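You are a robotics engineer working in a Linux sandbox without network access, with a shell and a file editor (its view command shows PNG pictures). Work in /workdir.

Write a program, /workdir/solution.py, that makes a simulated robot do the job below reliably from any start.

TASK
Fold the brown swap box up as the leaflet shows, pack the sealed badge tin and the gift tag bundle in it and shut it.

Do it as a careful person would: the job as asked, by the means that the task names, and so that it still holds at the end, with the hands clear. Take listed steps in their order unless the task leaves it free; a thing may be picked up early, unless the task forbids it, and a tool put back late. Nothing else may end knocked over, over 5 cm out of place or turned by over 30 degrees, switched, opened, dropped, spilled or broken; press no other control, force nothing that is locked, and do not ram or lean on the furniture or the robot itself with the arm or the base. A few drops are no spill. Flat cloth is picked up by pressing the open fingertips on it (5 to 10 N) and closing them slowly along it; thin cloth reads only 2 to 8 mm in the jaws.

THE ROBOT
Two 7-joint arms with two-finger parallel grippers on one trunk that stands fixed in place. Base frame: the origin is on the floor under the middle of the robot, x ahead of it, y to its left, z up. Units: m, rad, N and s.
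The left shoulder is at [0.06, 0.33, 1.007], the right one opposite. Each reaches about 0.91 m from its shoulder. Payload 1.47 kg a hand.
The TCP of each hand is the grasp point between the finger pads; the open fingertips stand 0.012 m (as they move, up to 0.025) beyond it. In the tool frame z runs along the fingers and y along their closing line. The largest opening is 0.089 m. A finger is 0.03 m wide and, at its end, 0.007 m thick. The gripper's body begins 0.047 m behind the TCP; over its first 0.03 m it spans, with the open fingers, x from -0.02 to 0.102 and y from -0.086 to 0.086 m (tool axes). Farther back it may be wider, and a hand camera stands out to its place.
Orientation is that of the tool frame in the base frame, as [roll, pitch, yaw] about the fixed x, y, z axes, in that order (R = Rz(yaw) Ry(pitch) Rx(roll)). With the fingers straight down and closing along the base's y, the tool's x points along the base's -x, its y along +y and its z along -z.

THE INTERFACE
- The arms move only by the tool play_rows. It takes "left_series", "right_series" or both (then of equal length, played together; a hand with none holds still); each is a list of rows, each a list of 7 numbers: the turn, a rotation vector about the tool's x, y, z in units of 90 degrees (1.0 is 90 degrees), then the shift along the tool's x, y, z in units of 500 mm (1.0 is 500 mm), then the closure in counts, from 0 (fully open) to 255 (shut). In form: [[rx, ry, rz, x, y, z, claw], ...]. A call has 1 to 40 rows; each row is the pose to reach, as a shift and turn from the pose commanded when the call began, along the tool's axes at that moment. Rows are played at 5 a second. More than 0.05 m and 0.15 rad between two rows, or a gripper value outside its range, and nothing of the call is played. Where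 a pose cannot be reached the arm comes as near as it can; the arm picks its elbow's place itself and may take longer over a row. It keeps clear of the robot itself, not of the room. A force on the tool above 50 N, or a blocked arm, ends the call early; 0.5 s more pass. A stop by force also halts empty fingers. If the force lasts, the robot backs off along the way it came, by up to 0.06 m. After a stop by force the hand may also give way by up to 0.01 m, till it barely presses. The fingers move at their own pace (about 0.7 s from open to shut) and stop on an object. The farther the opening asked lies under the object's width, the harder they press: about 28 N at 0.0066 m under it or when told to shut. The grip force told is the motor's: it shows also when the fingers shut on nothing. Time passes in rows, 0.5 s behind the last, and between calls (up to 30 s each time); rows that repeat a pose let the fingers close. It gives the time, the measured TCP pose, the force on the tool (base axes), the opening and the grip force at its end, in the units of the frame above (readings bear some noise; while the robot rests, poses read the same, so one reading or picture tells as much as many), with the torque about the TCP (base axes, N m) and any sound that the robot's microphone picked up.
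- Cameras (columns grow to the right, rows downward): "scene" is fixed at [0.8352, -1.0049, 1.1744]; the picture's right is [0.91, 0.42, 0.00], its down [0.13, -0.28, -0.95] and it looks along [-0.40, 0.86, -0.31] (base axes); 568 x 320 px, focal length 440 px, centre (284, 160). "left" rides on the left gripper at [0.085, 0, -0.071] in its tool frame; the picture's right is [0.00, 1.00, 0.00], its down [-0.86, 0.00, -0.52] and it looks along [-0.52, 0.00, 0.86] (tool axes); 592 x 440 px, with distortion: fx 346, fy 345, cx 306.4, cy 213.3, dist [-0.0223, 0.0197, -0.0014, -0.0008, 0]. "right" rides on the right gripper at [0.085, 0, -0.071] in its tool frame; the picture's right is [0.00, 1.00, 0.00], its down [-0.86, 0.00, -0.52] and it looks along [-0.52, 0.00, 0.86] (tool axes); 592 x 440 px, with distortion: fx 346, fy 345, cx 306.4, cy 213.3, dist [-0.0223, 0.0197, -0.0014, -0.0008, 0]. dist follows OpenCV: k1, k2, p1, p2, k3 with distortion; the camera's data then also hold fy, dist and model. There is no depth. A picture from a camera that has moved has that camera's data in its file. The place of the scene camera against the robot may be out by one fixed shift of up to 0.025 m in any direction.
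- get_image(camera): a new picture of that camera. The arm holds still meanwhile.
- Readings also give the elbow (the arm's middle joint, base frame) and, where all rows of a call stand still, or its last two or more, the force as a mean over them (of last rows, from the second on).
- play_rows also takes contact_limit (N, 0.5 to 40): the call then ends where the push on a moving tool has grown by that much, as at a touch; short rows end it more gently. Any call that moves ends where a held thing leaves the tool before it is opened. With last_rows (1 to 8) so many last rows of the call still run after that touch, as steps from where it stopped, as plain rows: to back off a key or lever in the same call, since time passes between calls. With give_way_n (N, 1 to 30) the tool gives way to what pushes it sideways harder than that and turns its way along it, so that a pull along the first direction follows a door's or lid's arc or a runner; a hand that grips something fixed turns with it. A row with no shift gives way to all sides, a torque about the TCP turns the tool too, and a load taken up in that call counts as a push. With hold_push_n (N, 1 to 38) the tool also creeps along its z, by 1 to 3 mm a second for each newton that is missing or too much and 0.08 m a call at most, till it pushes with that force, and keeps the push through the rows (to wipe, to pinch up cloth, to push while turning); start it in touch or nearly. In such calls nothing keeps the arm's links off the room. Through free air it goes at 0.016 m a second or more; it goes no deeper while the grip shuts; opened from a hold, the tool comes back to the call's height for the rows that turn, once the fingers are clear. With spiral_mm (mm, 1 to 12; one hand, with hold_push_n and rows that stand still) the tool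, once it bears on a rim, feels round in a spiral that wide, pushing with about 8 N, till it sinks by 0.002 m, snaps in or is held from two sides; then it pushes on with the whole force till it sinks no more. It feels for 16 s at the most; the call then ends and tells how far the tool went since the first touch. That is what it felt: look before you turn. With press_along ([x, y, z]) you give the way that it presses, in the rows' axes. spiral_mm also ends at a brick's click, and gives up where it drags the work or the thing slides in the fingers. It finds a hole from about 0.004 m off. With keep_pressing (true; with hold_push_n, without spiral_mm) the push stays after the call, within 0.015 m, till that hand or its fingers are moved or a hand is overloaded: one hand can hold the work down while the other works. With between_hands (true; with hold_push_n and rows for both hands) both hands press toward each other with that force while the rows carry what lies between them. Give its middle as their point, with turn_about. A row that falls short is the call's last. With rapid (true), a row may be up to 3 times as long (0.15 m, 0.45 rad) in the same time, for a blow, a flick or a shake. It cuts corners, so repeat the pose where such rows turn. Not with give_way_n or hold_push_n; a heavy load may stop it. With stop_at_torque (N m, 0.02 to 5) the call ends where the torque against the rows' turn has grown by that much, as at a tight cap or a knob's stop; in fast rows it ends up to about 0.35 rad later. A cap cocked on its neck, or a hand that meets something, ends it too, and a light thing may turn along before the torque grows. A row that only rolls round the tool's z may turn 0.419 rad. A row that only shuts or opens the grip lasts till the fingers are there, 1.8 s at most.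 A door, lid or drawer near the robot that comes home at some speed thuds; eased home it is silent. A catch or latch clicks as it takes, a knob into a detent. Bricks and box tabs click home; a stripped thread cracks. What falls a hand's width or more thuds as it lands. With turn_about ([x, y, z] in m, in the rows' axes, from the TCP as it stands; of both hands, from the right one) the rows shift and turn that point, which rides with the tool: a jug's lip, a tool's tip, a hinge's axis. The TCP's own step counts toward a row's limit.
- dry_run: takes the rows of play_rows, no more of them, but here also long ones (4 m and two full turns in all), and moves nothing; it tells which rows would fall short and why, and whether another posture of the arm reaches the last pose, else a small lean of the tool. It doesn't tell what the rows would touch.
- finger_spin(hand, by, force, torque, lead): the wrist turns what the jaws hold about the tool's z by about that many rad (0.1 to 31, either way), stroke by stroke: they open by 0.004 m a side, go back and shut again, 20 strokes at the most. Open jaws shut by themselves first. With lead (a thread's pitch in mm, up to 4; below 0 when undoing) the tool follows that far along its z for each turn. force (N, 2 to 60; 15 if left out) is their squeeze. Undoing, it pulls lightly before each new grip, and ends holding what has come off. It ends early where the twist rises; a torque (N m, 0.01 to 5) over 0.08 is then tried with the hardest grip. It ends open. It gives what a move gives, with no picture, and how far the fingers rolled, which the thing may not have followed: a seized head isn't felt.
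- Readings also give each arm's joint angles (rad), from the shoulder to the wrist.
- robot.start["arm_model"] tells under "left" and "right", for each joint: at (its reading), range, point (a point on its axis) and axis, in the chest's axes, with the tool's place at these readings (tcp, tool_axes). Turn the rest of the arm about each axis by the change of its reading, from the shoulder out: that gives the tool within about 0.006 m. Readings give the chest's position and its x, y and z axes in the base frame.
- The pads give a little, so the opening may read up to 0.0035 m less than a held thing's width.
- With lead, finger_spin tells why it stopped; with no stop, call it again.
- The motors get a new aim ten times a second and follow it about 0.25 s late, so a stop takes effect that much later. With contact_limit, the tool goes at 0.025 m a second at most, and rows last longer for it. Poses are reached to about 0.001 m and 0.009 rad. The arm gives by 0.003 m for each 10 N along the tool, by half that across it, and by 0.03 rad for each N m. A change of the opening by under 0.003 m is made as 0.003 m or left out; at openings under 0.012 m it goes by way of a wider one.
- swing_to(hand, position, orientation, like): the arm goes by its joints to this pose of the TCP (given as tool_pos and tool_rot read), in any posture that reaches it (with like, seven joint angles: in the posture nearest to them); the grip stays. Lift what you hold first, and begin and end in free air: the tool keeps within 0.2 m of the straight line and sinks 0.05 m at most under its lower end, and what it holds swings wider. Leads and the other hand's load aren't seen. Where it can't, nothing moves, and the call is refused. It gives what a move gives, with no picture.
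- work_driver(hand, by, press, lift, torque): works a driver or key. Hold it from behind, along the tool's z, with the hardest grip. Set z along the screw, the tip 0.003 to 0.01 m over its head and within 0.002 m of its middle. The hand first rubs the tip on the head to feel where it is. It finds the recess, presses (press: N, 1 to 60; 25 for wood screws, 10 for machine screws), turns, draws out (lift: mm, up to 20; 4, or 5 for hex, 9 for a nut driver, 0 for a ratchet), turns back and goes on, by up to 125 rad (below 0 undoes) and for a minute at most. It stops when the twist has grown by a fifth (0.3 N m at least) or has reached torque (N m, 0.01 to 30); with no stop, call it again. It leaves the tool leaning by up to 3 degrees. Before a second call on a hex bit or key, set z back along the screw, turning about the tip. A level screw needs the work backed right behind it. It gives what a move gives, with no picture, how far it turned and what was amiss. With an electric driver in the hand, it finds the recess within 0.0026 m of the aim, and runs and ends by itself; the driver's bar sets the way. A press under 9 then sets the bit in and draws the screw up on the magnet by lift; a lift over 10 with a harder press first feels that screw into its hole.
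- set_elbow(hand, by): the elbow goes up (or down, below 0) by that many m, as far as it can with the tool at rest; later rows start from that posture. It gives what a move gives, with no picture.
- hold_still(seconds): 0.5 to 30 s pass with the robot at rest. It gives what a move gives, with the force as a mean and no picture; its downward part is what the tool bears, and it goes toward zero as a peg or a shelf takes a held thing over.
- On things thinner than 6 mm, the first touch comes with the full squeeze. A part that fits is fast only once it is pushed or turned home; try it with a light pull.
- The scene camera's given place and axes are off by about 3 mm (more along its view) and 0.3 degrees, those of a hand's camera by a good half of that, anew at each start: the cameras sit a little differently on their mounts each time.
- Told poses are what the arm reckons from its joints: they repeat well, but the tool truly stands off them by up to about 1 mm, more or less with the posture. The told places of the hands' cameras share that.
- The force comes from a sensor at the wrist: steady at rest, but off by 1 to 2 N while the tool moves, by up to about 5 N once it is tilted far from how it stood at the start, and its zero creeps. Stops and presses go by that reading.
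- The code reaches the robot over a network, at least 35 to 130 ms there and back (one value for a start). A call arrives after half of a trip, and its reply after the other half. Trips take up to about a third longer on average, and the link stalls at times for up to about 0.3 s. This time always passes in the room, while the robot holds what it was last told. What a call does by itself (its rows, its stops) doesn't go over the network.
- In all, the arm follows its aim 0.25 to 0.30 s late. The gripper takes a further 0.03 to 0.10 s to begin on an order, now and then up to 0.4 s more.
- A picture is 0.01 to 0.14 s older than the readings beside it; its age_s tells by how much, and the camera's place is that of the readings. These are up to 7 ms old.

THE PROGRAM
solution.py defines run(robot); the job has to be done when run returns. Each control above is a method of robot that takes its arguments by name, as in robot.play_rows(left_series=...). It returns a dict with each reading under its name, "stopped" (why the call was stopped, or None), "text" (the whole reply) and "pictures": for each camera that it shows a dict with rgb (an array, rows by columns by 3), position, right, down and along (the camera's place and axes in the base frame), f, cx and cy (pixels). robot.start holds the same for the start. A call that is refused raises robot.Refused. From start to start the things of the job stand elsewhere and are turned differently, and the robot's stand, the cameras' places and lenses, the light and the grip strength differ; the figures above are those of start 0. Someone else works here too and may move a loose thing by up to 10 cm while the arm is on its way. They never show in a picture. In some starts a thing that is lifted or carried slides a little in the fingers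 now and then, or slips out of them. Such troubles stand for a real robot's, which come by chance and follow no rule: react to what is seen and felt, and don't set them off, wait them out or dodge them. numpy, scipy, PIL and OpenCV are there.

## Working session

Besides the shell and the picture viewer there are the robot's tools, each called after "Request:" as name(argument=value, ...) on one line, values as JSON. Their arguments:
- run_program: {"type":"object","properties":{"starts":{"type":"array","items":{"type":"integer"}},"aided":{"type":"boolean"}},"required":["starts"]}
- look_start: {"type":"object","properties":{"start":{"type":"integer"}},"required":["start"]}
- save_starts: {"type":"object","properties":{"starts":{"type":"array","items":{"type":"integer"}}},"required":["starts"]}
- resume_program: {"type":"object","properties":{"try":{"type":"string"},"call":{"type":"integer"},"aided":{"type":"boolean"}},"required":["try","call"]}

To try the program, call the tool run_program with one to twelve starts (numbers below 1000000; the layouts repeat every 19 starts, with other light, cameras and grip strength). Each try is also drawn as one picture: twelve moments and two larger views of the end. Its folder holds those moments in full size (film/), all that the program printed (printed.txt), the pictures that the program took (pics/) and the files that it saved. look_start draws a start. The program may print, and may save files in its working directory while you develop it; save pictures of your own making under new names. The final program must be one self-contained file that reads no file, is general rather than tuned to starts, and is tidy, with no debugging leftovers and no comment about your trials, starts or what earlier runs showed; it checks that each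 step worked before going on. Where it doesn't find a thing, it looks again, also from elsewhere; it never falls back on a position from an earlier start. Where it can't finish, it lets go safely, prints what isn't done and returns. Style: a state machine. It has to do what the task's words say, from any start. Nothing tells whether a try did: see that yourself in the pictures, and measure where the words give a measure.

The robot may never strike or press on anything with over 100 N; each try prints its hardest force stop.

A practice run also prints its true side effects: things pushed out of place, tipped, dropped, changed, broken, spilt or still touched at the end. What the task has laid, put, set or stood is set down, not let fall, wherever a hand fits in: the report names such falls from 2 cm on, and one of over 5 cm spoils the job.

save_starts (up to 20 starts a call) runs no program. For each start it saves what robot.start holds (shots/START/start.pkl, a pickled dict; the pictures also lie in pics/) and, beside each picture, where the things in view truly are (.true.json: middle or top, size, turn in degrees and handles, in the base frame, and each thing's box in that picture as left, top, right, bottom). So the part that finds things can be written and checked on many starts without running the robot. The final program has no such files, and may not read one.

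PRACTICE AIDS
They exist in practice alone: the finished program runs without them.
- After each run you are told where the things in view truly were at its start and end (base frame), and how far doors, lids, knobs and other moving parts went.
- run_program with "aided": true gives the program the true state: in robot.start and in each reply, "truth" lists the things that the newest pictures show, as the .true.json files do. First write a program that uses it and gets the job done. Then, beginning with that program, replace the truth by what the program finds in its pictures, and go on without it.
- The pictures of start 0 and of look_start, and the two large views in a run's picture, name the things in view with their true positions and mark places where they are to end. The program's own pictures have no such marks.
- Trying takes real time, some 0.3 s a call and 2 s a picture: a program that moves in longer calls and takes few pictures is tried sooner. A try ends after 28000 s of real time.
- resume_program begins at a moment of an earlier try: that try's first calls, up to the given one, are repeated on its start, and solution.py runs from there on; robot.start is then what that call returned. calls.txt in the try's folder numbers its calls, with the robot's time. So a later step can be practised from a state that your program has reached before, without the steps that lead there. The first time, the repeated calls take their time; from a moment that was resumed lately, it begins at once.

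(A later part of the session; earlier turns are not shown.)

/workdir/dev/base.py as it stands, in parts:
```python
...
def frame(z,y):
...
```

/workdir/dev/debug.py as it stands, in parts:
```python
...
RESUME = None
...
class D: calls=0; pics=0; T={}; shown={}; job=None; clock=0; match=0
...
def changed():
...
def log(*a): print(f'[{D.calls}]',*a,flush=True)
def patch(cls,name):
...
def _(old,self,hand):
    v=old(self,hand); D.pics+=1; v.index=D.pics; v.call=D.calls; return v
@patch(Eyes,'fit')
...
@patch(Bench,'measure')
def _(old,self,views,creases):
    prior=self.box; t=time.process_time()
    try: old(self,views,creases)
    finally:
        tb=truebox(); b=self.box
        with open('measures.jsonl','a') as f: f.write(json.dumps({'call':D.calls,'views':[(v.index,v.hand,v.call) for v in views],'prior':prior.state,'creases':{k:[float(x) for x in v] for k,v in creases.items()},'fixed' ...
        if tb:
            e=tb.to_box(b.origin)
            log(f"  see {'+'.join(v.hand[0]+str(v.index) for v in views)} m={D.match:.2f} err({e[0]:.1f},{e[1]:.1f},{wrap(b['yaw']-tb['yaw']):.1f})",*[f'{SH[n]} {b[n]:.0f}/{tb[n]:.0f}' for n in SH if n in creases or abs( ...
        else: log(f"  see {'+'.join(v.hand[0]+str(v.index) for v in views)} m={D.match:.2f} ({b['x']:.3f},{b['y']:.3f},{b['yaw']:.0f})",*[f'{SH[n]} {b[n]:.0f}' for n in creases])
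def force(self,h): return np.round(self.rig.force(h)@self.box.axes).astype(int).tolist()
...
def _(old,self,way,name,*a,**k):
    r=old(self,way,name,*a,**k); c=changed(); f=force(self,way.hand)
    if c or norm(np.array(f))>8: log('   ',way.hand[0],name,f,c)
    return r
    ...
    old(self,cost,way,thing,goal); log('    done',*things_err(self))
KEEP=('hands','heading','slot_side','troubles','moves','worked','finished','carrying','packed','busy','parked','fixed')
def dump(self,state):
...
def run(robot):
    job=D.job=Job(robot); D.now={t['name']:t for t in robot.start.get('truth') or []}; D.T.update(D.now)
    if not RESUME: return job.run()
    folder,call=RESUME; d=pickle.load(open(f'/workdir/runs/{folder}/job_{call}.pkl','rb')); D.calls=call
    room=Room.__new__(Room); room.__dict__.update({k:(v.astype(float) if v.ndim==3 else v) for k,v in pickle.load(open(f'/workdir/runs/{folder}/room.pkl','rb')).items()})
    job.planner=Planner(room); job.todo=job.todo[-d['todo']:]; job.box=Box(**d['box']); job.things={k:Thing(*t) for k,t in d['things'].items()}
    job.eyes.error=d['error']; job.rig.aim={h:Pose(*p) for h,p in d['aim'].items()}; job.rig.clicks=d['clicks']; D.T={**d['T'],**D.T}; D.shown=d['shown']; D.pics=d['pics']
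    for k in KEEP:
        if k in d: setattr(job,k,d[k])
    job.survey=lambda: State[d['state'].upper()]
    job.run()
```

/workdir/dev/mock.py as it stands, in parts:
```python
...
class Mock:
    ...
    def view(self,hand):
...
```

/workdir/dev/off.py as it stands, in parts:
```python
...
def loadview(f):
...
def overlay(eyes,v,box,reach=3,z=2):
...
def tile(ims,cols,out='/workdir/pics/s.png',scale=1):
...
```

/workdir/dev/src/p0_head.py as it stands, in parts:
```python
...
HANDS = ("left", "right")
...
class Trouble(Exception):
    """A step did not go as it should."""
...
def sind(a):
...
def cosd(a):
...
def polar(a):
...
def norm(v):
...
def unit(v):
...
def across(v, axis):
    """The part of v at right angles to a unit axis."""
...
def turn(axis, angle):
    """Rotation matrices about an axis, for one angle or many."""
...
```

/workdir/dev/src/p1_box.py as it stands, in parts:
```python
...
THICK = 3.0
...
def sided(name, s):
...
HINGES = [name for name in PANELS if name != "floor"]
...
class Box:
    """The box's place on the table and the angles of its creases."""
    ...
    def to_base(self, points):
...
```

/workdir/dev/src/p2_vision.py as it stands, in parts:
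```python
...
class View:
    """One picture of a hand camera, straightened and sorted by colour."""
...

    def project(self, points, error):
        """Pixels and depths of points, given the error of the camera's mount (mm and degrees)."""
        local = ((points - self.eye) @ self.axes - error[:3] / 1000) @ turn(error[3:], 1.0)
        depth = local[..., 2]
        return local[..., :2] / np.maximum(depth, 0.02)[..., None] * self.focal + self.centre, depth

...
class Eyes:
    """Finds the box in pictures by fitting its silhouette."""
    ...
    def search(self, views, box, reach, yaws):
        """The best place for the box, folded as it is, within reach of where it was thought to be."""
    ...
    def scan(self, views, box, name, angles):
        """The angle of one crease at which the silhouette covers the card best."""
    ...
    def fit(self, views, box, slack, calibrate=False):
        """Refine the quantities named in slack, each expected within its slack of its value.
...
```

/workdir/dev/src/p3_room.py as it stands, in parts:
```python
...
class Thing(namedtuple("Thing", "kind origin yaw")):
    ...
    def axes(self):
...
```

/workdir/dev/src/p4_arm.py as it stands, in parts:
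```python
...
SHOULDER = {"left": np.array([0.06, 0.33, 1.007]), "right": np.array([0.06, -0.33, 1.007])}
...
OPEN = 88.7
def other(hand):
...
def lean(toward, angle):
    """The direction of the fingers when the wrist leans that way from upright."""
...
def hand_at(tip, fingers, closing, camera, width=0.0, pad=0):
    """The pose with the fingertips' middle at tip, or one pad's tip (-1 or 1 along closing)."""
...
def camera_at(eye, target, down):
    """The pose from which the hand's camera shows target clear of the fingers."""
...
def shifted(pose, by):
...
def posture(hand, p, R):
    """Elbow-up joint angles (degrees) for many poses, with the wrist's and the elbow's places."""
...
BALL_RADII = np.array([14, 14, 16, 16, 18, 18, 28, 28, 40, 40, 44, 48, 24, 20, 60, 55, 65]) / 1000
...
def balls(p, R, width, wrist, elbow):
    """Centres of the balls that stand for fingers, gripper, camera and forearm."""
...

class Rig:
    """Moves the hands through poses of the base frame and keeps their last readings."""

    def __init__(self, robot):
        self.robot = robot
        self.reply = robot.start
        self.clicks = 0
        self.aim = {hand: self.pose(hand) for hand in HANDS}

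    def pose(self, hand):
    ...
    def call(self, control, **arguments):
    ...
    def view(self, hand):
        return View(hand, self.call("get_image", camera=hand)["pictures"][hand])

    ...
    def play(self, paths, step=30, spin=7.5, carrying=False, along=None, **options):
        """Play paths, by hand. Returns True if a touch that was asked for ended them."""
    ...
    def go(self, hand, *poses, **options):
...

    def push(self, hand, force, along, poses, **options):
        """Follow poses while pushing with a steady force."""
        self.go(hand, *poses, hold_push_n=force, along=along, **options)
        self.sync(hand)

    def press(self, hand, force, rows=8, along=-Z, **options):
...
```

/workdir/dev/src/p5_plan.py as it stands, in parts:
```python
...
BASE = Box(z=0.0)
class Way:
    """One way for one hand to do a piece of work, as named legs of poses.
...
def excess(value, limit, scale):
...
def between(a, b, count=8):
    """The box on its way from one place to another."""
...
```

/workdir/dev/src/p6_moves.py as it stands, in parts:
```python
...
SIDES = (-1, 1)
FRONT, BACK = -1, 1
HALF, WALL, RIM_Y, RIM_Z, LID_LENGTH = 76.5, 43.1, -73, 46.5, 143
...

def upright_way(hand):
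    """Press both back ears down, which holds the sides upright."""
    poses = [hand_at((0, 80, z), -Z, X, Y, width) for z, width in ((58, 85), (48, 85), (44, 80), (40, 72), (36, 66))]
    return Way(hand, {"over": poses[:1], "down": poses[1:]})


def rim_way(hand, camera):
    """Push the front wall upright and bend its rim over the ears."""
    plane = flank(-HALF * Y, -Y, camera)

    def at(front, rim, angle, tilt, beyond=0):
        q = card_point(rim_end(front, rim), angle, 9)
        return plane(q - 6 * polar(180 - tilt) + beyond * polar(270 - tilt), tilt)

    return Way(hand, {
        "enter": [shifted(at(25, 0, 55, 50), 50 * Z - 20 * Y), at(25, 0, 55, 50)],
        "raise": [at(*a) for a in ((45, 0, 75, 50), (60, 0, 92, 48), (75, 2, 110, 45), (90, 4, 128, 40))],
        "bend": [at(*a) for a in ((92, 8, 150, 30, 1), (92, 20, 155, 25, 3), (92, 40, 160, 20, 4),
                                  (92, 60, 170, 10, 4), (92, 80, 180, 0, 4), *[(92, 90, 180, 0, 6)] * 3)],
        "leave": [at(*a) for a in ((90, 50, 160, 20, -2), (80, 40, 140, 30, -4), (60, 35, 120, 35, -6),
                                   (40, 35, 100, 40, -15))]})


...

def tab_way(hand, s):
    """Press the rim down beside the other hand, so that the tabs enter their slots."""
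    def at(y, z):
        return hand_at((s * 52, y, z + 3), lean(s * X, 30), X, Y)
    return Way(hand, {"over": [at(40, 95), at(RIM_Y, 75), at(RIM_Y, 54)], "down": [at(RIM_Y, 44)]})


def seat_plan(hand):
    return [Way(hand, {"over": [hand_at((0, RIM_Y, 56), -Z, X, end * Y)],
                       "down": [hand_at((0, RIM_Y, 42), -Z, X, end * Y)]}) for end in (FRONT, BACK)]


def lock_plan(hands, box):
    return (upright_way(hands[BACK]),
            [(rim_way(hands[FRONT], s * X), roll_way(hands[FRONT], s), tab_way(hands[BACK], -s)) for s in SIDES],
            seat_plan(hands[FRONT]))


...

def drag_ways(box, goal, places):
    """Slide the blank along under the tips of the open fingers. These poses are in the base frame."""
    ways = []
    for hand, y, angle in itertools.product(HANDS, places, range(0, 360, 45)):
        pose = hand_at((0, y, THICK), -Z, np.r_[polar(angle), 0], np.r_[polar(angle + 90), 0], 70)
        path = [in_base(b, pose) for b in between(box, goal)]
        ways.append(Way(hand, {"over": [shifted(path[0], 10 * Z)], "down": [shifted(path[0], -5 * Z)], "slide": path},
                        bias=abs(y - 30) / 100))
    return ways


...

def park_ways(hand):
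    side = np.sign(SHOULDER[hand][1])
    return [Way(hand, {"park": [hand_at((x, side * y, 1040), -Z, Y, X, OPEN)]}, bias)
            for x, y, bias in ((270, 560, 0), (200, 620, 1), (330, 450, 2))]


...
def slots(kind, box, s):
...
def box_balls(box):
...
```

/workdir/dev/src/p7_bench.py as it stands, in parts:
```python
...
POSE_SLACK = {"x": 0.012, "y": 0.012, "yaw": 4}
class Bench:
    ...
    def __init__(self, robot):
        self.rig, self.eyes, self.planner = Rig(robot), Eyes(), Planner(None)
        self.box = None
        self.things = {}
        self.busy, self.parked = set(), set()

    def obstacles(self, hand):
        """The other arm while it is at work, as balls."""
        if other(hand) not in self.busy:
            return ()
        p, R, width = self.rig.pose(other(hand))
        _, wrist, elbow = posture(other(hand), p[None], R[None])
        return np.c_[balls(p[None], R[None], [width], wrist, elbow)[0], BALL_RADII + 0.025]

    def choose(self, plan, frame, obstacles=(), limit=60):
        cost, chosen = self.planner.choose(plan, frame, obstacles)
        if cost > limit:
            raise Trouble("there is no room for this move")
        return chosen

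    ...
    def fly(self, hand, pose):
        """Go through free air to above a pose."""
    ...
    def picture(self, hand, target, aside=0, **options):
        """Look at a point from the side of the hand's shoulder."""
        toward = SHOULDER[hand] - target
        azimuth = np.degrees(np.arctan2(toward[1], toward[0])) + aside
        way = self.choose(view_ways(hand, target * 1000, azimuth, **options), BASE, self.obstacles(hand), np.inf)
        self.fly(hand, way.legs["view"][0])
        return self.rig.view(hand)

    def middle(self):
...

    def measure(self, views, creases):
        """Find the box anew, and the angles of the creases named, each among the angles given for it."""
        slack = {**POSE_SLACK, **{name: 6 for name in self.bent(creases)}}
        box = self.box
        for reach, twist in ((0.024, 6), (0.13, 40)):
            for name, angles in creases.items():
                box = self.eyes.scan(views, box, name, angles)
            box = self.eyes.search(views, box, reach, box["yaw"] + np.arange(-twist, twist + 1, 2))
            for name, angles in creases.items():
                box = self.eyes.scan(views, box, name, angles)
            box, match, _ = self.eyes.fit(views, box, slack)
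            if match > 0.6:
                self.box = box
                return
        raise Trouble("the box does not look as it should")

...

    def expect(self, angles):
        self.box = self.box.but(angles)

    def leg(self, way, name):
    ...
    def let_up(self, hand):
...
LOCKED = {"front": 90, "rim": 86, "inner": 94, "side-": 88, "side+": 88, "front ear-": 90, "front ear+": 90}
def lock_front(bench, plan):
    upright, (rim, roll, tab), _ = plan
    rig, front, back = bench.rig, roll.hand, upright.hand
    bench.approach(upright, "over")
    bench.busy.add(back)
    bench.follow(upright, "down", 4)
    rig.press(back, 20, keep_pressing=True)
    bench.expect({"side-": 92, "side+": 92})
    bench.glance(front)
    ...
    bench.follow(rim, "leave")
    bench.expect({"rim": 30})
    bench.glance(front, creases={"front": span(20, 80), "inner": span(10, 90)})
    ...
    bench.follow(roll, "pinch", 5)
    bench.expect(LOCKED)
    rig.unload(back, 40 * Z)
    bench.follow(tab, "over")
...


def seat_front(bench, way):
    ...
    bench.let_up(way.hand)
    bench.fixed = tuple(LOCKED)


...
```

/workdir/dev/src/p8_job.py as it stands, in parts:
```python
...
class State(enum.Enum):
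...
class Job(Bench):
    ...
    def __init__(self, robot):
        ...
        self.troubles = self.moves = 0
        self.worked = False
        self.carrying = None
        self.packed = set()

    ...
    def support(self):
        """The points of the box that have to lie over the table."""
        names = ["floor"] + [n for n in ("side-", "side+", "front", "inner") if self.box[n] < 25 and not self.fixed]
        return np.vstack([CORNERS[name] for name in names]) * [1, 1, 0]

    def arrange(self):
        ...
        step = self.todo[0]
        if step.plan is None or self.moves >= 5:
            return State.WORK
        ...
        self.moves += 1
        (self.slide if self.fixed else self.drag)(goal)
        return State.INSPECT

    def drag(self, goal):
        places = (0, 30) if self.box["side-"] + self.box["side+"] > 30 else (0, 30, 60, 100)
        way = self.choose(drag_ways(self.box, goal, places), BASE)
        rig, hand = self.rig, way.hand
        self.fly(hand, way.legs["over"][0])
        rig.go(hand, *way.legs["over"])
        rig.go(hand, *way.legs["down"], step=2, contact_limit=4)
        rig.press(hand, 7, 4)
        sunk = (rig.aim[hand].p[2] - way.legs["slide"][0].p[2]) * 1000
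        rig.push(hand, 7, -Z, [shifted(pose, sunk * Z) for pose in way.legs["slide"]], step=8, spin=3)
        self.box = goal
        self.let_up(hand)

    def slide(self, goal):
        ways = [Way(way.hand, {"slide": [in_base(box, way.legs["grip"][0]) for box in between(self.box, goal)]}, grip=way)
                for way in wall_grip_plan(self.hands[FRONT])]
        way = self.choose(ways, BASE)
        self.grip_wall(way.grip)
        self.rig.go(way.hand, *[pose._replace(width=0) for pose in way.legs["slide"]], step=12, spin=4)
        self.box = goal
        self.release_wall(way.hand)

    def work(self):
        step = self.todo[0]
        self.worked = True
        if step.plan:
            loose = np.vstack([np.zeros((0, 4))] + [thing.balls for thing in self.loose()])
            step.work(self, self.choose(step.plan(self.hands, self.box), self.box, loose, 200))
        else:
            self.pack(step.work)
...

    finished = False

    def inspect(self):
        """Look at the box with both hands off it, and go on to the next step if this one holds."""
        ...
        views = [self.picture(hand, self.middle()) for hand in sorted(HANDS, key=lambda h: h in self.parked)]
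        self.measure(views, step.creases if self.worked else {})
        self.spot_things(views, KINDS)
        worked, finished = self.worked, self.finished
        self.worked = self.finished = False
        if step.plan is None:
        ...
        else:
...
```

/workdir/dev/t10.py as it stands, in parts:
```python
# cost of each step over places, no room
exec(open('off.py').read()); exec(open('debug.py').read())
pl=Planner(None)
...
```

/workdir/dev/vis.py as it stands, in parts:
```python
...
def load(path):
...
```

```bash
cd /workdir; wc -l dev/src/*; head -150 runs/059_start10/printed.txt | cut -c1-170
```

```text
   69 dev/src/p0_head.py
  104 dev/src/p1_box.py
  184 dev/src/p2_vision.py
  113 dev/src/p3_room.py
  198 dev/src/p4_arm.py
  107 dev/src/p5_plan.py
  380 dev/src/p6_moves.py
  343 dev/src/p7_bench.py
  336 dev/src/p8_job.py
 1834 total
[14] survey m=1.00 (0.553,0.015,338) [-0.   0.3]
[14]   transfer tags right tilt 0 cost 5.5 [0.451 0.209] 101 -> [ 0.635 -0.275] 0
[28]     done tags err(0,4) tilt 0
[35]   see r9+l10 m=0.96 err(-0.4,-0.8,0.1)
[35]   drag (0.553,0.014,338) -> (0.540,0.040,21)
[49]   see l11+r12 m=0.96 err(-0.5,-0.6,0.2)
[49]   drag (0.535,0.033,-16) -> (0.540,0.040,21)
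[64]   see l13+r14 m=0.91 err(-0.3,-0.6,0.1)
[64]   drag (0.532,0.035,-15) -> (0.540,0.040,21)
[79]   see l15+r16 m=0.97 err(-0.6,-0.3,-0.1)
[79]   drag (0.527,0.038,-14) -> (0.540,0.040,21)
[94]   see l17+r18 m=0.92 err(-0.5,0.2,0.1)
[94] == fold the left side up  t=230 tags err(0,4) tilt 0
[102]   see l20 m=0.99 err(-0.8,0.8,0.0)
[120]     edge 50 S-=21 off(-9,-0,1)
[124]   see l21 m=0.96 err(-1.4,0.9,-0.2) S- 28/21
[129]     l sweep [-7, 1, 13] S-=143 FE-=-16 BE-=-16
[130]     l return [-1, 0, 0] S-=72 FE-=-5 BE-=-5
[141]   see l22+r23 m=0.95 err(-0.4,-0.2,0.2) S- 74/72
[141]   drag (0.530,0.038,-16) -> (0.525,0.040,21)
[156]   see l24+r25 m=0.97 err(-0.8,-0.7,0.3)
[156]   drag (0.517,0.042,-14) -> (0.525,0.040,21)
[171]   see l26+r27 m=0.95 err(-0.7,-0.8,-0.1)
[171]   drag (0.516,0.043,-13) -> (0.525,0.040,21)
[186]   see l28+r29 m=0.97 err(-1.0,-0.7,0.1)
[186]   drag (0.512,0.044,-13) -> (0.525,0.040,21)
[201]   see l30+r31 m=0.97 err(-0.8,-0.2,0.3)
[201]   drag (0.510,0.044,-12) -> (0.525,0.040,21)
[216]   see l32+r33 m=0.97 err(-0.8,-0.3,0.0)
[216] == fold the right side up  t=510 tags err(0,4) tilt 0
[225]   see r35 m=0.85 err(-0.7,-1.1,-0.2)
[242]     edge 50 S+=22 off(1,-0,2)
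[246]   see r36 m=0.88 err(-0.5,-1.2,0.1) S+ 24/22
[251]     r sweep [4, -3, 10] S+=139 FE+=-8 BE+=-8
[252]     r return [0, 0, 0] S+=71 FE+=-1 BE+=-1
[263]   see l37+r38 m=0.94 err(-0.8,-0.6,-0.0) S+ 71/71
[263]   drag (0.509,0.044,-14) -> (0.510,-0.035,7)
[278]   see l39+r40 m=0.94 err(-1.0,0.2,0.0)
[278]   drag (0.508,-0.022,-4) -> (0.540,-0.035,14)
[293]   see l41+r42 m=0.89 err(-0.9,0.7,-0.1)
[293]   drag (0.522,-0.032,1) -> (0.540,-0.035,14)
[308]   see l43+r44 m=0.91 err(-1.1,0.3,0.2)
[308]   drag (0.527,-0.035,3) -> (0.540,-0.035,14)
[323]   see l45+r46 m=0.92 err(-1.2,0.2,0.1)
[323]   drag (0.529,-0.036,3) -> (0.540,-0.035,14)
[338]   see l47+r48 m=0.92 err(-1.0,0.5,-0.2)
[338] == fold the front ears in  t=784 tags err(0,4) tilt 0
[347]   see r50 m=0.72 err(-0.8,-0.7,-0.2)
[352]     r sweep [0, 0, 0] S-=66 FE-=74
[358]     r sweep [0, 0, 0] S+=67 FE+=72
[370]   see l51+r52 m=0.90 err(-0.9,0.7,0.3) FE- 80/74 FE+ 70/72
[370]   drag (0.531,-0.037,3) -> (0.540,-0.035,14)
[385]   see l53+r54 m=0.94 err(-1.1,0.3,0.3)
[385]   drag (0.531,-0.038,4) -> (0.540,-0.035,14)
[400]   see l55+r56 m=0.94 err(-1.2,0.3,-0.0)
[400]   drag (0.531,-0.037,4) -> (0.540,-0.035,14)
[415]   see l57+r58 m=0.95 err(-1.1,0.3,-0.0)
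[415]   drag (0.531,-0.037,4) -> (0.540,-0.035,14)
[430]   see l59+r60 m=0.96 err(-0.9,0.3,-0.1)
[430]   drag (0.532,-0.038,4) -> (0.540,-0.035,14)
[445]   see l61+r62 m=0.91 err(-0.9,1.0,0.1)
[445] == fold the back ears in  t=1040 tags err(0,4) tilt 0
[453]   see l64 m=0.90 err(-1.4,0.9,-0.0)
[458]     l sweep [0, 0, 0] BE-=76
[464]     l sweep [-1, 0, 1] BE+=74
[476]   see l65+r66 m=0.97 err(-0.7,0.1,0.2) BE- 80/76 BE+ 75/74
[476]   drag (0.534,-0.038,4) -> (0.540,-0.035,14)
[491]   see l67+r68 m=0.94 err(-1.1,0.7,0.1)
[491]   drag (0.534,-0.038,4) -> (0.540,-0.035,14)
[506]   see l69+r70 m=0.99 err(-0.6,-0.2,-0.0)
[506]   drag (0.534,-0.038,4) -> (0.540,-0.035,14)
[521]   see l71+r72 m=1.00 err(-0.8,0.0,-0.0)
[521]   drag (0.534,-0.038,4) -> (0.540,-0.035,14)
[536]   see l73+r74 m=0.99 err(-1.0,0.1,0.3)
[536]   drag (0.534,-0.038,4) -> (0.540,-0.035,14)
[551]   see l75+r76 m=0.95 err(-1.0,0.3,0.4)
[551] == raise the front wall  t=1282 tags err(0,4) tilt 0
[560]   see r78 m=0.74 err(-1.1,-1.1,0.3)
[579]     edge 62 IW=25 off(-3,-2,0)
[583]   see r79 m=0.74 err(-1.2,-0.2,0.1) IW 14/25
[588]     r grip [1, 2, 1] FW=8 WT=10 IW=45
[589]     pinch 3.2 
[590]     r swing [1, 4, -6] FW=56 WT=2 IW=22 off(-1,2,1)
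[591]     r leave [1, 0, 0] FW=41 off(-2,2,1)
[602]   see l80+r81 m=0.98 err(-0.2,0.5,0.5) FW 39/40 IW 23/22
[602]   drag (0.536,-0.039,4) -> (0.540,-0.035,14)
[617]   see l82+r83 m=0.99 err(-0.7,0.2,-0.1) BE- 84/76
[617]   drag (0.536,-0.039,4) -> (0.540,-0.035,14)
[632]   see l84+r85 m=0.99 err(-0.7,0.0,-0.0) BE- 84/76
[632]   drag (0.536,-0.039,4) -> (0.540,-0.035,14)
[647]   see l86+r87 m=0.99 err(-0.6,0.3,0.1) BE- 85/76
[647]   drag (0.536,-0.039,4) -> (0.540,-0.035,14)
[662]   see l88+r89 m=0.99 err(-0.5,0.4,0.1) BE- 85/76
[662]   drag (0.535,-0.038,4) -> (0.540,-0.035,14)
[677]   see l90+r91 m=0.98 err(-0.4,0.2,0.2) BE- 85/76
[677] == roll the inner wall in  t=1553 tags err(0,4) tilt 0
[677]     cost 17 3l:down{roll: 17}
[683]     l down [0, 2, 5] S-=84 S+=82 FW=32
[686]   see r93 m=0.71 err(-1.1,-0.2,0.2) S- 92/69 BE- 85/51 BE+ 75/50
[691]     r raise [1, -2, 1] S-=68 S+=66 FE-=89 FE+=90 BE-=52 BE+=52 FW=87 WT=5 IW=38 off(-2,-1,0)
[692]     r bend [-7, -1, 22] FE-=126 FE+=128 FW=102 WT=14 IW=52 off(-2,-1,0)
[693]     r leave [0, 0, 1] S-=66 FE-=74 FE+=72 FW=54 WT=4 IW=34
[697]   see r94 m=0.63 err(-0.7,0.2,0.4) S- 92/66 BE- 85/52 BE+ 75/52 FW 48/54 WT 27/4 IW 19/34
[702]     r roll [1, -1, 11] S-=70 S+=70 FE-=115 FE+=115 FW=97 WT=10 IW=60
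[703]     r pinch [-4, 3, 23] IW=57
[704]    !! stopped in row 2 (left hand): the held thing left the tool; the commanded pose is now the measured one
[706]     l over [1, 0, 2] FE-=106 FE+=106 BE-=58 BE+=57 IW=50 off(-2,-2,-0)
[707]     l down [-1, 2, 13] IW=53 off(-2,-2,-0)
[709]     pinch 26.5 S-=72 S+=72 FW=94 IW=62 off(-2,-2,-0)
Trying to roll the inner wall in: the fingers shut to 26.5 mm, so they missed the card
[709] == recover off(-2,-2,-0)
[722]   see l95+r96 m=0.68 err(-0.2,-0.5,-0.1) S- 88/72 FE- 90/76 FE+ 89/75 BE- 85/59 FW 41/55 WT 84/4 IW 94/34
[722] == roll the inner wall in  t=1654 tags err(0,4) tilt 0
[722]     cost 10 3l:down{roll: 10}
[728]     l down [1, 1, 0] FE-=76 FE+=75 FW=55 WT=4 IW=34
[731]   see r98 m=0.50 err(-1.6,0.7,-0.2) S- 92/72 S+ 92/71 FE- 90/76 FE+ 89/75 BE- 85/59 FW 41/55 WT 84/4 IW 94/34
Trying to roll the inner wall in: the box does not look as it should
[731] == recover 
[740]   see l99+r100 m=0.77 err(-0.3,0.2,0.1) S- 92/69 FE- 90/74 BE- 85/58 FW 22/54 WT 76/4 IW 2/34
[740] == roll the inner wall in  t=1696 tags err(0,4) tilt 0
[740]     cost 10 3l:down{roll: 10}
[746]     l down [1, 1, 0] S-=69 S+=68
[749]   see r102 m=0.59 err(-1.2,1.3,0.1) S- 92/69 S+ 92/68 FE- 90/74 BE- 85/58 FW 22/54 WT 76/4 IW 2/34
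Trying to roll the inner wall in: the box does not look as it should
[749] == recover 
[758]   see l103+r104 m=0.77 err(0.6,0.8,0.6) S- 92/68 FE- 90/74 BE- 85/58 FW 23/54 WT 72/4 IW 6/34
[758] == roll the inner wall in  t=1737 tags err(0,4) tilt 0
[758]     cost 10 3l:down{roll: 10}
[762]    agreement 0.88
[764]     l down [1, 1, 0] FE+=72
[767]   see r106 m=0.57 err(-0.3,1.2,0.6) S- 92/68 S+ 92/67 FE- 90/74 BE- 85/58 FW 23/54 WT 72/4 IW 6/34
Trying to roll the inner wall in: the box does not look as it should
[767] == recover 
[776]   see l107+r108 m=0.76 err(-0.2,0.4,0.3) S- 92/66 FE- 90/74 BE- 85/58 FW 22/54 WT 70/4 IW 8/34
[776] == roll the inner wall in  t=1778 tags err(0,4) tilt 0
[776]     cost 11 3l:down{roll: 11}
[780]    agreement 0.84
[782]     l down [0, 1, 0] S+=65
[785]   see r110 m=0.58 err(-1.0,1.1,0.3) S- 92/66 S+ 92/65 FE- 90/74 BE- 85/58 FW 22/54 WT 70/4 IW 8/34
Trying to roll the inner wall in: the box does not look as it should
[785] == recover 
[794]   see l111+r112 m=0.75 err(0.2,0.6,-0.0) S- 92/66 FE- 90/74 BE- 85/58 FW 18/54 WT 68/4 IW 16/34
[794] == roll the inner wall in  t=1823 tags err(0,4) tilt 0
[794]     cost 13 3l:down{roll: 13}
[800]     l down [0, 0, -1] S-=66
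[803]   see r114 m=0.63 err(0.5,-0.0,0.3) S- 92/66 FE- 90/74 BE- 85/58 FW 13/54 WT 67/4 IW 23/34
[808]     r raise [0, -1, 1] FE-=92 FE+=93 FW=89
[809]     r bend [-4, 2, 17] S-=63 S+=62 FE-=139 FE+=139 FW=107 WT=13 IW=51
[810]     r leave [0, 1, 1] FE-=76 FE+=75 FW=59 WT=4 IW=34
[814]   see r115 m=0.50 err(-1.4,1.0,0.2) S- 92/61 S+ 68/61 FE- 90/76 FE+ 67/75 BE- 85/58 FW 13/59 WT 30/4 IW 23/34
```

```bash
cd /workdir/dev; cat > ms.py <<'EOF'
# offline access to the measure() calls of a run
exec(open('/workdir/dev/off.py').read())
def measures(run):
    d=sorted(glob.glob(f'/workdir/runs/{run}*'))[-1]; M=[json.loads(l) for l in open(d+'/measures.jsonl')]
    fs=[f for f in sorted(glob.glob(d+'/pics/*.png'),key=lambda f:int(f.split('/')[-1].split('_')[0])) if 'scene' not in f and not f.split('/')[-1].startswith('000_')]
    base=json.load(open(d+'/first.json'))['pics'] if glob.glob(d+'/first.json') else 0
    n=max(v[0] for m in M for v in m['views'])
    for m in M: m['files']=[fs[v[0]-1-base] for v in m['views']]
    return M
def setup(m):
    e=Eyes(); e.error={h:np.array(v) for h,v in m['error'].items()}
    V=[loadview(f) for f in m['files']]
    for v,b in zip(V,m.get('arms',[])): v.hide(np.array(b))
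    return e,V
if __name__=='__main__':
    M={m['call']:m for m in measures(sys.argv[1])}; ims=[]
    for c in sys.argv[2:]:
        m=M[int(c.rstrip('t'))]; e,V=setup(m); print(m['files'])
        for v in V: ims.append(overlay(e,v,Box(**m['truth' if c.endswith('t') else 'got']),z=1))
    tile(ims,min(3,len(ims)) if len(ims)!=4 else 2)
EOF
python3 ms.py 059 347t 560t 686t 677t 583t
```

```text
['/workdir/runs/059_start10/pics/397_right.png']
['/workdir/runs/059_start10/pics/619_right.png']
['/workdir/runs/059_start10/pics/748_right.png']
['/workdir/runs/059_start10/pics/736_left.png', '/workdir/runs/059_start10/pics/739_right.png']
['/workdir/runs/059_start10/pics/642_right.png']
```

View /workdir/pics/s.png

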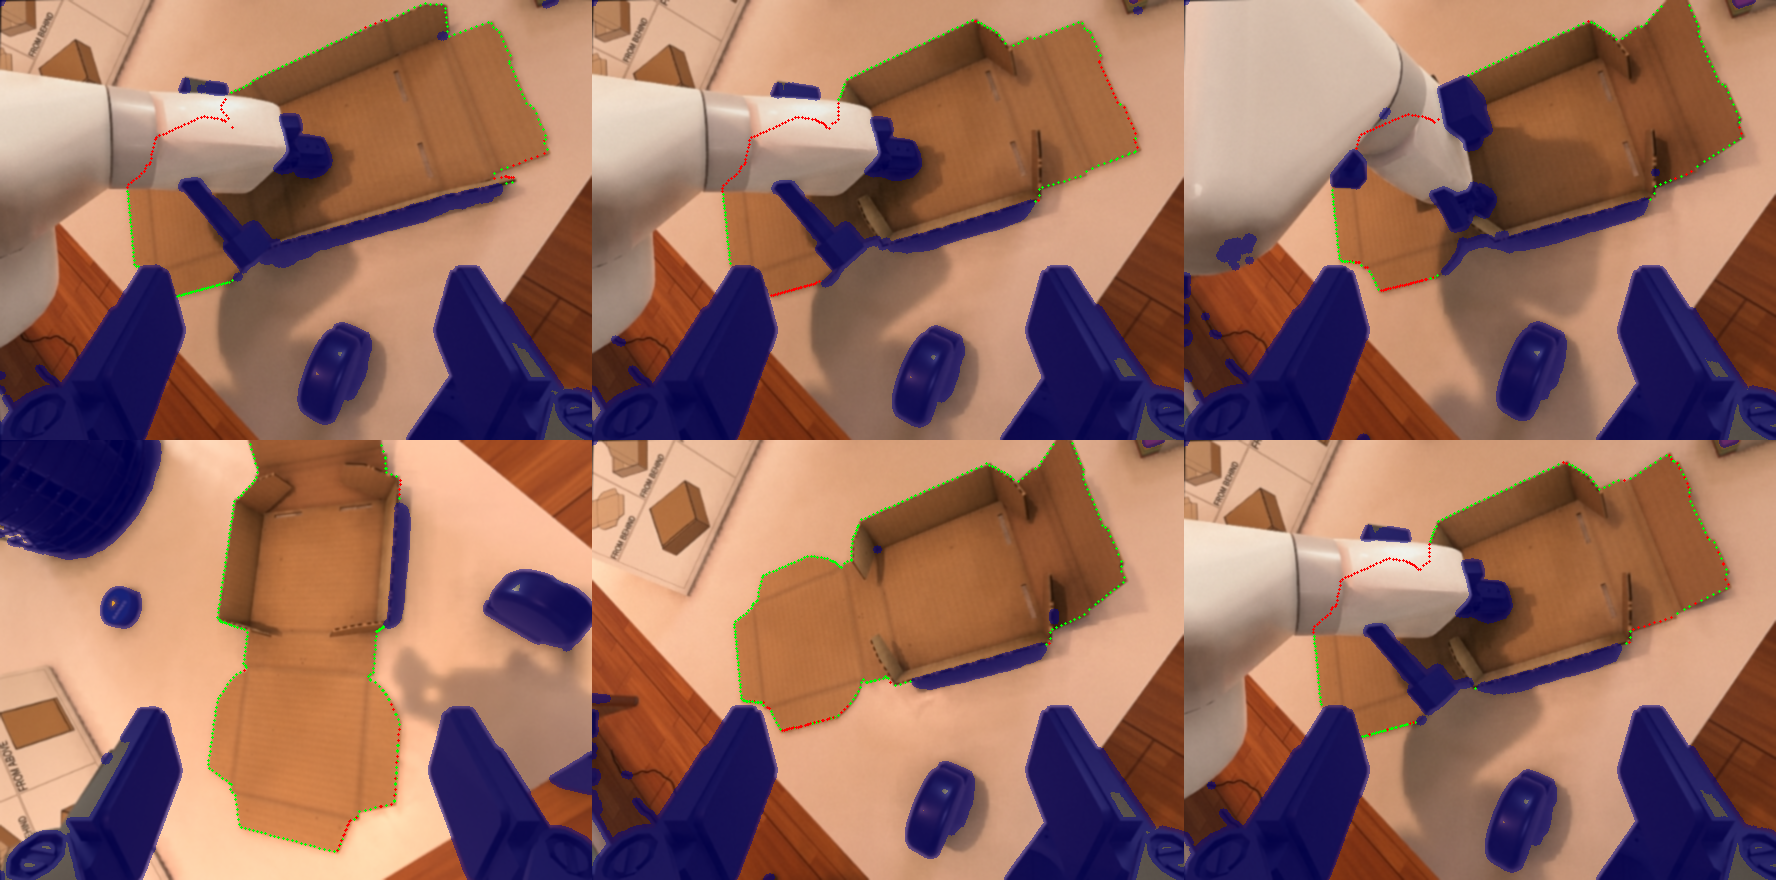

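```bash
cd /workdir/dev
python3 - <<'EOF'
def sub(f,a,b,n=1):
    s=open(f).read(); assert a in s,(f,a); open(f,'w').write(s.replace(a,b) if n==0 else s.replace(a,b,n))
def cut(f,a,b,new):
    s=open(f).read(); i=s.index(a); j=s.index(b,i); open(f,'w').write(s[:i]+new+s[j:])
f='src/p6_moves.py'
cut(f,'def upright_way','def rim_way','''def upright_way(hand, box):
    """Press both back ears down by their tips, first one and then the other, which holds the sides upright."""
    def ear(s, side, above=0):
        return np.array([s * (HALF + 34 * cosd(side) - 41 * sind(side) - 3), 0,
                         THICK / 2 + 34 * sind(side) + 41 * cosd(side) + above])

    def at(left, right, y):
        closing, width = unit(right - left), min(norm(right - left), OPEN)
        return hand_at(right - closing * width / 2 + y * Y, across(lean(Y, 8), closing), closing, Y, width)

    left, right = (np.clip(box[sided("side", s)], 60, 76) for s in SIDES)
    return Way(hand, {"over": [at(ear(-1, left, 18), ear(1, right, 9), 84)],
                      "down": [at(ear(-1, left, 11), ear(1, right), 84), at(ear(-1, left, 6), ear(1, 83), 81),
                               at(ear(-1, left), ear(1, 83), 81), at(ear(-1, 78), ear(1, 86), 77),
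                               at(ear(-1, 91), ear(1, 91), 73)]})


''')
cut(f,'def tab_way','def seat_plan','''def tab_plan(hand, s):
    """Press the rim down beside the other hand, so that the tabs enter their slots."""
    def at(y, z, camera):
        aside = np.r_[polar(camera), 0]
        return hand_at((s * 52, y, z + 3 + 4.5 * abs(aside[0])), lean(s * X, 30), np.cross(Z, aside), aside)

    return [Way(hand, {"over": [at(60, 95, 90), at(30, 95, 90 + roll / 2), at(0, 90, 90 + roll),
                                at(RIM_Y, 75, 90 + roll), at(RIM_Y, 54, 90 + roll)],
                       "down": [at(RIM_Y, 44, 90 + roll)]}, abs(roll) / 120) for roll in (0, -90 * s, 180, -180)]


''')
sub(f,'upright_way(hands[BACK]),','upright_way(hands[BACK], box),')
sub(f,'tab_way(hands[BACK], -s)','tab_plan(hands[BACK], -s)')
cut(f,'def drag_ways','def park_ways','''def drag_ways(hand, box, goal):
    """Slide the blank along under the shut fingers. These poses are in the base frame."""
    spots = [(0, 0), (0, 25), (0, 150), (0, 200), (0, 245), (-55, 200), (55, 200)]
    if box["side-"] + box["side+"] < 20:
        spots += [(x, y) for x in (-100, 100) for y in (-50, 50)] + [(0, -50), (0, -100), (0, -150)]
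    ways = []
    for spot, tilt, roll in itertools.product(spots, (0, 18, 32), (0, -70, 70)):
        tips = [b.to_base([*spot, THICK + 15 * sind(tilt)]) * 1000 for b in between(box, goal)]
        toward = unit(across(SHOULDER[hand] * 1000 - tips[4], Z))
        camera = turn(Z, roll) @ -toward
        path = [hand_at(tip, lean(toward, tilt), np.cross(Z, camera), camera) for tip in tips]
        ways.append(Way(hand, {"slide": path}, tilt / 12 + abs(roll) / 70, spot=np.array(spot)))
    return ways


def view_ways(hand, target, azimuth, down, distance=380, tilt=26):
    """Poses that look at a point from about this direction, with about this direction downward in the picture."""
    ways = []
    for aside, flatter, roll in itertools.product((0, -20, 20, -45, 45), (0, -13), range(0, 360, 30)):
        toward = np.r_[polar(azimuth + aside), 0]
        eye = target + distance * (toward * sind(tilt + flatter) + Z * cosd(tilt + flatter))
        lower = turn(Z, roll) @ down
        ways.append(Way(hand, {"view": [camera_at(eye, target, lower)]},
                        (aside / 25) ** 2 + abs(flatter) / 10 + 2 * sind(roll) ** 2 + 1.5 * (1 - lower @ toward)))
    return ways


''')
f='src/p4_arm.py'
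sub(f,'''class Rig:''','''def arm_balls(hand, poses):
    """The balls of one arm at each of these poses, as x, y, z and radius."""
    p, R, width = (np.array(values) for values in zip(*poses))
    centres = balls(p, R, width, *posture(hand, p, R)[1:])
    return np.concatenate([centres, np.broadcast_to(BALL_RADII[:, None], (*centres.shape[:2], 1))], -1)


class Rig:''')
sub(f,'''        return View(hand, self.call("get_image", camera=hand)["pictures"][hand])''','''        view = View(hand, self.call("get_image", camera=hand)["pictures"][hand])
        view.hide(arm_balls(other(hand), [self.pose(other(hand))])[0])
        return view''')
sub(f,'''    def push(self, hand, force, along, poses, **options):''','''    def push(self, hand, force, along, poses, **options):''')
f='src/p2_vision.py'
sub(f,'''    def project(self, points, error):''','''    def hide(self, chain):
        """Disregard what lies behind a chain of balls: the other arm."""
        chain = np.linspace(chain[:-1], chain[1:], 6).reshape(-1, 4)
        pixels, depth = self.project(chain[:, :3], np.zeros(6))
        mask = self.hidden.astype(np.uint8)
        for at, far, radius in zip(pixels, depth, chain[:, 3]):
            if far > 0.06:
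                cv2.circle(mask, tuple(at.astype(int).tolist()), int((radius + 0.006) / far * self.focal[0]), 1, -1)
        self.hidden = mask > 0

    def project(self, points, error):''')
f='src/p7_bench.py'
cut(f,'''        if other(hand) not in self.busy:''','''    def choose(''','''        if other(hand) not in self.busy:
            return ()
        return arm_balls(other(hand), [self.rig.pose(other(hand))])[0] + [0, 0, 0, 0.025]

''')
sub(f,'''view_ways(hand, target * 1000, azimuth, **options), BASE, self.obstacles(hand), np.inf)''','''view_ways(hand, target * 1000, azimuth, self.box.axes[:, 0], **options), BASE,
                          self.obstacles(hand), np.inf)''')
cut(f,'    def measure(','    def expect(','''    def measure(self, views, creases, guesses=()):
        """Find the box anew, and the angles of the creases named, each among the angles given for it.

        guesses are other sets of angles that the box may have instead of the expected ones.
        """
        for reach, twist in ((0.024, 6), (0.13, 40)):
            fits = []
            for box in (self.box, *map(self.box.but, guesses)):
                box = self.eyes.search(views, box, reach, box["yaw"] + np.arange(-twist, twist + 1, 2))
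                for name, angles in creases.items():
                    box = self.eyes.scan(views, box, name, angles)
                bent = [n for n in HINGES if (n in creases or box[n] > 8) and n not in self.fixed]
                fits.append(self.eyes.fit(views, box, {**POSE_SLACK, **dict.fromkeys(bent, 6)}))
            box, match, _ = max(fits, key=lambda fit: fit[1])
            if match > 0.65:
                self.box = box
                return
        raise Trouble("the box does not look as it should")

    def glance(self, hand, creases=None):
        self.measure([self.picture(hand, self.middle())], creases or {})

''')
sub(f,'''        self.things = {}
''','''        self.things = {}
        self.fixed = {"rim"}
''')
sub(f,'bench.fixed = tuple(LOCKED)','bench.fixed.update(LOCKED)')
sub(f,'''    rig.press(back, 20, keep_pressing=True)
    bench.expect({"side-": 92, "side+": 92})''','''    rig.press(back, 10, keep_pressing=True)
    if abs(rig.aim[back].p[2] - bench.leg(upright, "down")[-1].p[2]) > 0.007:
        raise Trouble("the fingers slipped off the back ears")
    bench.expect({"side-": 92, "side+": 92, "back ear-": 90, "back ear+": 90})''')
sub(f,'bench.expect({"rim": 30})','bench.expect({"rim": 24})')
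sub(f,'''    bench.expect(LOCKED)
''','''    bench.expect({**LOCKED, "back ear-": 78, "back ear+": 78})
''')
f='src/p8_job.py'
cut(f,'    def drag(self, goal)','    def slide(','''    def drag(self, goal):
        """Slide the blank with both hands pressing on it, far enough apart to turn it."""
        options = []
        for hand in HANDS:
            rated = [(self.planner.choose(way, BASE, box_balls(self.box))[0], way) for way in drag_ways(hand, self.box, goal)]
            options.append([(cost, way, arm_balls(hand, way.legs["slide"][::4]))
                            for cost, way in sorted(rated, key=lambda r: r[0])[:50]])

        def cost(pair):
            (cost_a, a, balls_a), (cost_b, b, balls_b) = pair
            gap = norm(balls_a[:, :, None, :3] - balls_b[:, None, :, :3]) - BALL_RADII - BALL_RADII[:, None]
            return cost_a + cost_b + excess(-norm(a.spot - b.spot), -220, 30) + excess(-gap.min(), -0.07, 0.01)

        pair = min(itertools.product(*options), key=cost)
        if cost(pair) > 100:
            raise Trouble("the hands cannot both reach the blank")
        rig, paths = self.rig, {way.hand: way.legs["slide"] for _, way, _ in pair}
        for hand, path in paths.items():
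            self.fly(hand, path[0])
            self.busy.add(hand)
            rig.go(hand, shifted(path[0], 8 * Z))
            rig.go(hand, shifted(path[0], -12 * Z), step=3, contact_limit=4)
            paths[hand] = [pose._replace(p=pose.p + rig.aim[hand].p - path[0].p) for pose in path[:1] * 4 + path]
        rig.play(paths, step=8, hold_push_n=7)
        self.box = goal
        for hand in HANDS:
            self.let_up(hand)

''')
sub(f,'if self.box[n] < 25 and not self.fixed]','if self.box[n] < 25]')
sub(f,'(self.slide if self.fixed else self.drag)(goal)','(self.slide if "front" in self.fixed else self.drag)(goal)')
sub(f,'''        self.worked = True
''','''        self.before = {name: self.box[name] for name in HINGES}
''')
sub(f,'''        self.measure(views, step.creases if self.worked else {})''','''        self.measure(views, *((step.creases, [self.before]) if self.before else ({},)))''')
sub(f,'''        worked, finished = self.worked, self.finished
        self.worked = self.finished = False''','''        finished, self.finished, self.before = self.finished, False, None''')
sub(f,'''        self.worked = False
''','''        self.before, self.finished = None, False
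''')
sub(f,'''    finished = False

''','')
sub(f,'self.moves >= 5','self.moves >= 4')
f='debug.py'
sub(f,"def _(old,self,views,creases):\n    prior=self.box; t=time.process_time()\n    try: old(self,views,creases)","def _(old,self,views,creases,guesses=()):\n    prior=self.box; t=time.process_time()\n    try: old(self,views,creases,guesses)")
sub(f,"'prior':prior.state,","'prior':prior.state,'guesses':list(guesses),'arms':[v.arm for v in views],")
sub(f,"v.call=D.calls; return v","v.call=D.calls; v.arm=arm_balls(other(hand),[self.pose(other(hand))])[0].tolist(); return v")
sub(f,"'worked',","'before',")
sub(f,"    job.survey=lambda: State[d['state'].upper()]\n","    json.dump({'pics':D.pics},open('first.json','w'))\n    if 'experiment' in globals(): return experiment(job)\n    job.survey=lambda: State[d['state'].upper()]\n")
sub(f,"    r=old(self,way,name,*a,**k); c=changed()","    r=old(self,way,name,*a,**k); c=changed()")
s=open(f).read()
s=s.replace("KEEP=(",'''@patch(Rig,'press')
def _(old,self,hand,force,*a,**k):
    p=self.aim[hand].p; old(self,hand,force,*a,**k)
    if k.get('keep_pressing'):
        c=changed(); dz=(self.aim[hand].p-p)[2]*1000
        if abs(dz)>4 or '=' in c: log(f'    press {force} dz {dz:.1f} Fz {self.force(hand)[2]:.0f}',c)
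KEEP=(''',1)
open(f,'w').write(s)
EOF
python3 t10.py | grep -A4 -E "roll the"; python3 mock.py 058_start16 058_start8 2>&1 | grep -v -E "edge|done"; ./build.sh debug
```

```text
## roll the inner wall in
 -45 ########### | ###xx###### | ###xxxx#### | ##xxxxxxx## | ###x#xxxxx# 1r:raise{wrist: 4} 2r:roll{wrist: 3} 3l:down{wrist: 3}
 -25 xo.x####### | #xoo..o#### | ##xxxxooo## | #xxoooxoox# | #xxoooo..oo 3l:down{wrist: 2}
   0 #x######### | ooooxxxoo## | o.ooxxxxooo | ooooxxxxoo. | xxxxxxxxxx# 3l:down{roll: 24}
  25 ########### | ooox####### | .......o### | .......o### | .......o### 
######### 16
[8] survey m=0.99 (0.437,-0.283,191) None
[8]   transfer tags right tilt 0 cost 4.6 [ 0.617 -0.182] 268 -> [ 0.66  -0.275] 0
[25]   drag (0.437,-0.283,191) -> (0.435,-0.290,173)
[44] == fold the left side up  t=77
[87] == fold the right side up  t=140
[87]     cost 17 1l:touch{roll: 2, room: 14}
[129]   drag (0.435,-0.290,173) -> (0.420,-0.290,166)
[149] == fold the front ears in  t=235
[176] == fold the back ears in  t=282
[204] == raise the front wall  t=331
[249]   drag (0.420,-0.290,166) -> (0.435,-0.215,166)
[269] == roll the inner wall in  t=430
[269]     cost 10 3r:down{reach: 6}
[306] == press the tabs home  t=496
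[318] == raise the back wall  t=515
[344] == fold the left wing  t=554
[381]   slide (0.435,-0.215,166) -> (0.435,-0.215,180)
[396] == fold the right wing  t=633
[433] == fold the flap  t=692
[459] == pack the tags  t=728
[459]   transfer tags right tilt 0 cost 0.0 [ 0.66  -0.275] 0 -> [ 0.407 -0.215] 180
[476] == pack the tin  t=759
[476]   transfer tin right tilt -12 cost 0.8 [ 0.685 -0.619] 339 -> [ 0.466 -0.217] 270
[494] == shut the lid  t=791
[521] == finish 
The box is folded, packed and shut.
cpu 35.62738919258118
######### 8
[8] survey m=0.99 (0.525,0.101,321) None
[8]   transfer tags left tilt 15 cost 6.3 [0.622 0.255] 129 -> [ 0.56  -0.225] 210
[26]   drag (0.525,0.101,321) -> (0.555,0.085,21)
[46] == fold the left side up  t=87
[89] == fold the right side up  t=151
[131] == fold the front ears in  t=212
[159] == fold the back ears in  t=261
[186] == raise the front wall  t=308
[232] == roll the inner wall in  t=372
[270] == press the tabs home  t=436
[281] == raise the back wall  t=453
[307] == fold the left wing  t=492
[344] == fold the right wing  t=551
[381] == fold the flap  t=609
[407] == pack the tags  t=646
[407]   transfer tags right tilt 0 cost 0.0 [ 0.56  -0.225] 210 -> [0.529 0.075] 21
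[425] == pack the tin  t=679
[425]   transfer tin right tilt -12 cost 6.0 [ 0.79  -0.113] 78 -> [0.583 0.098] 111
[432]     cost 6 0r:carry{reach: 4}
[443] == shut the lid  t=709
[471] == finish 
The box is folded, packed and shut.
cpu 28.183587789535522
2029 ../solution.py
```

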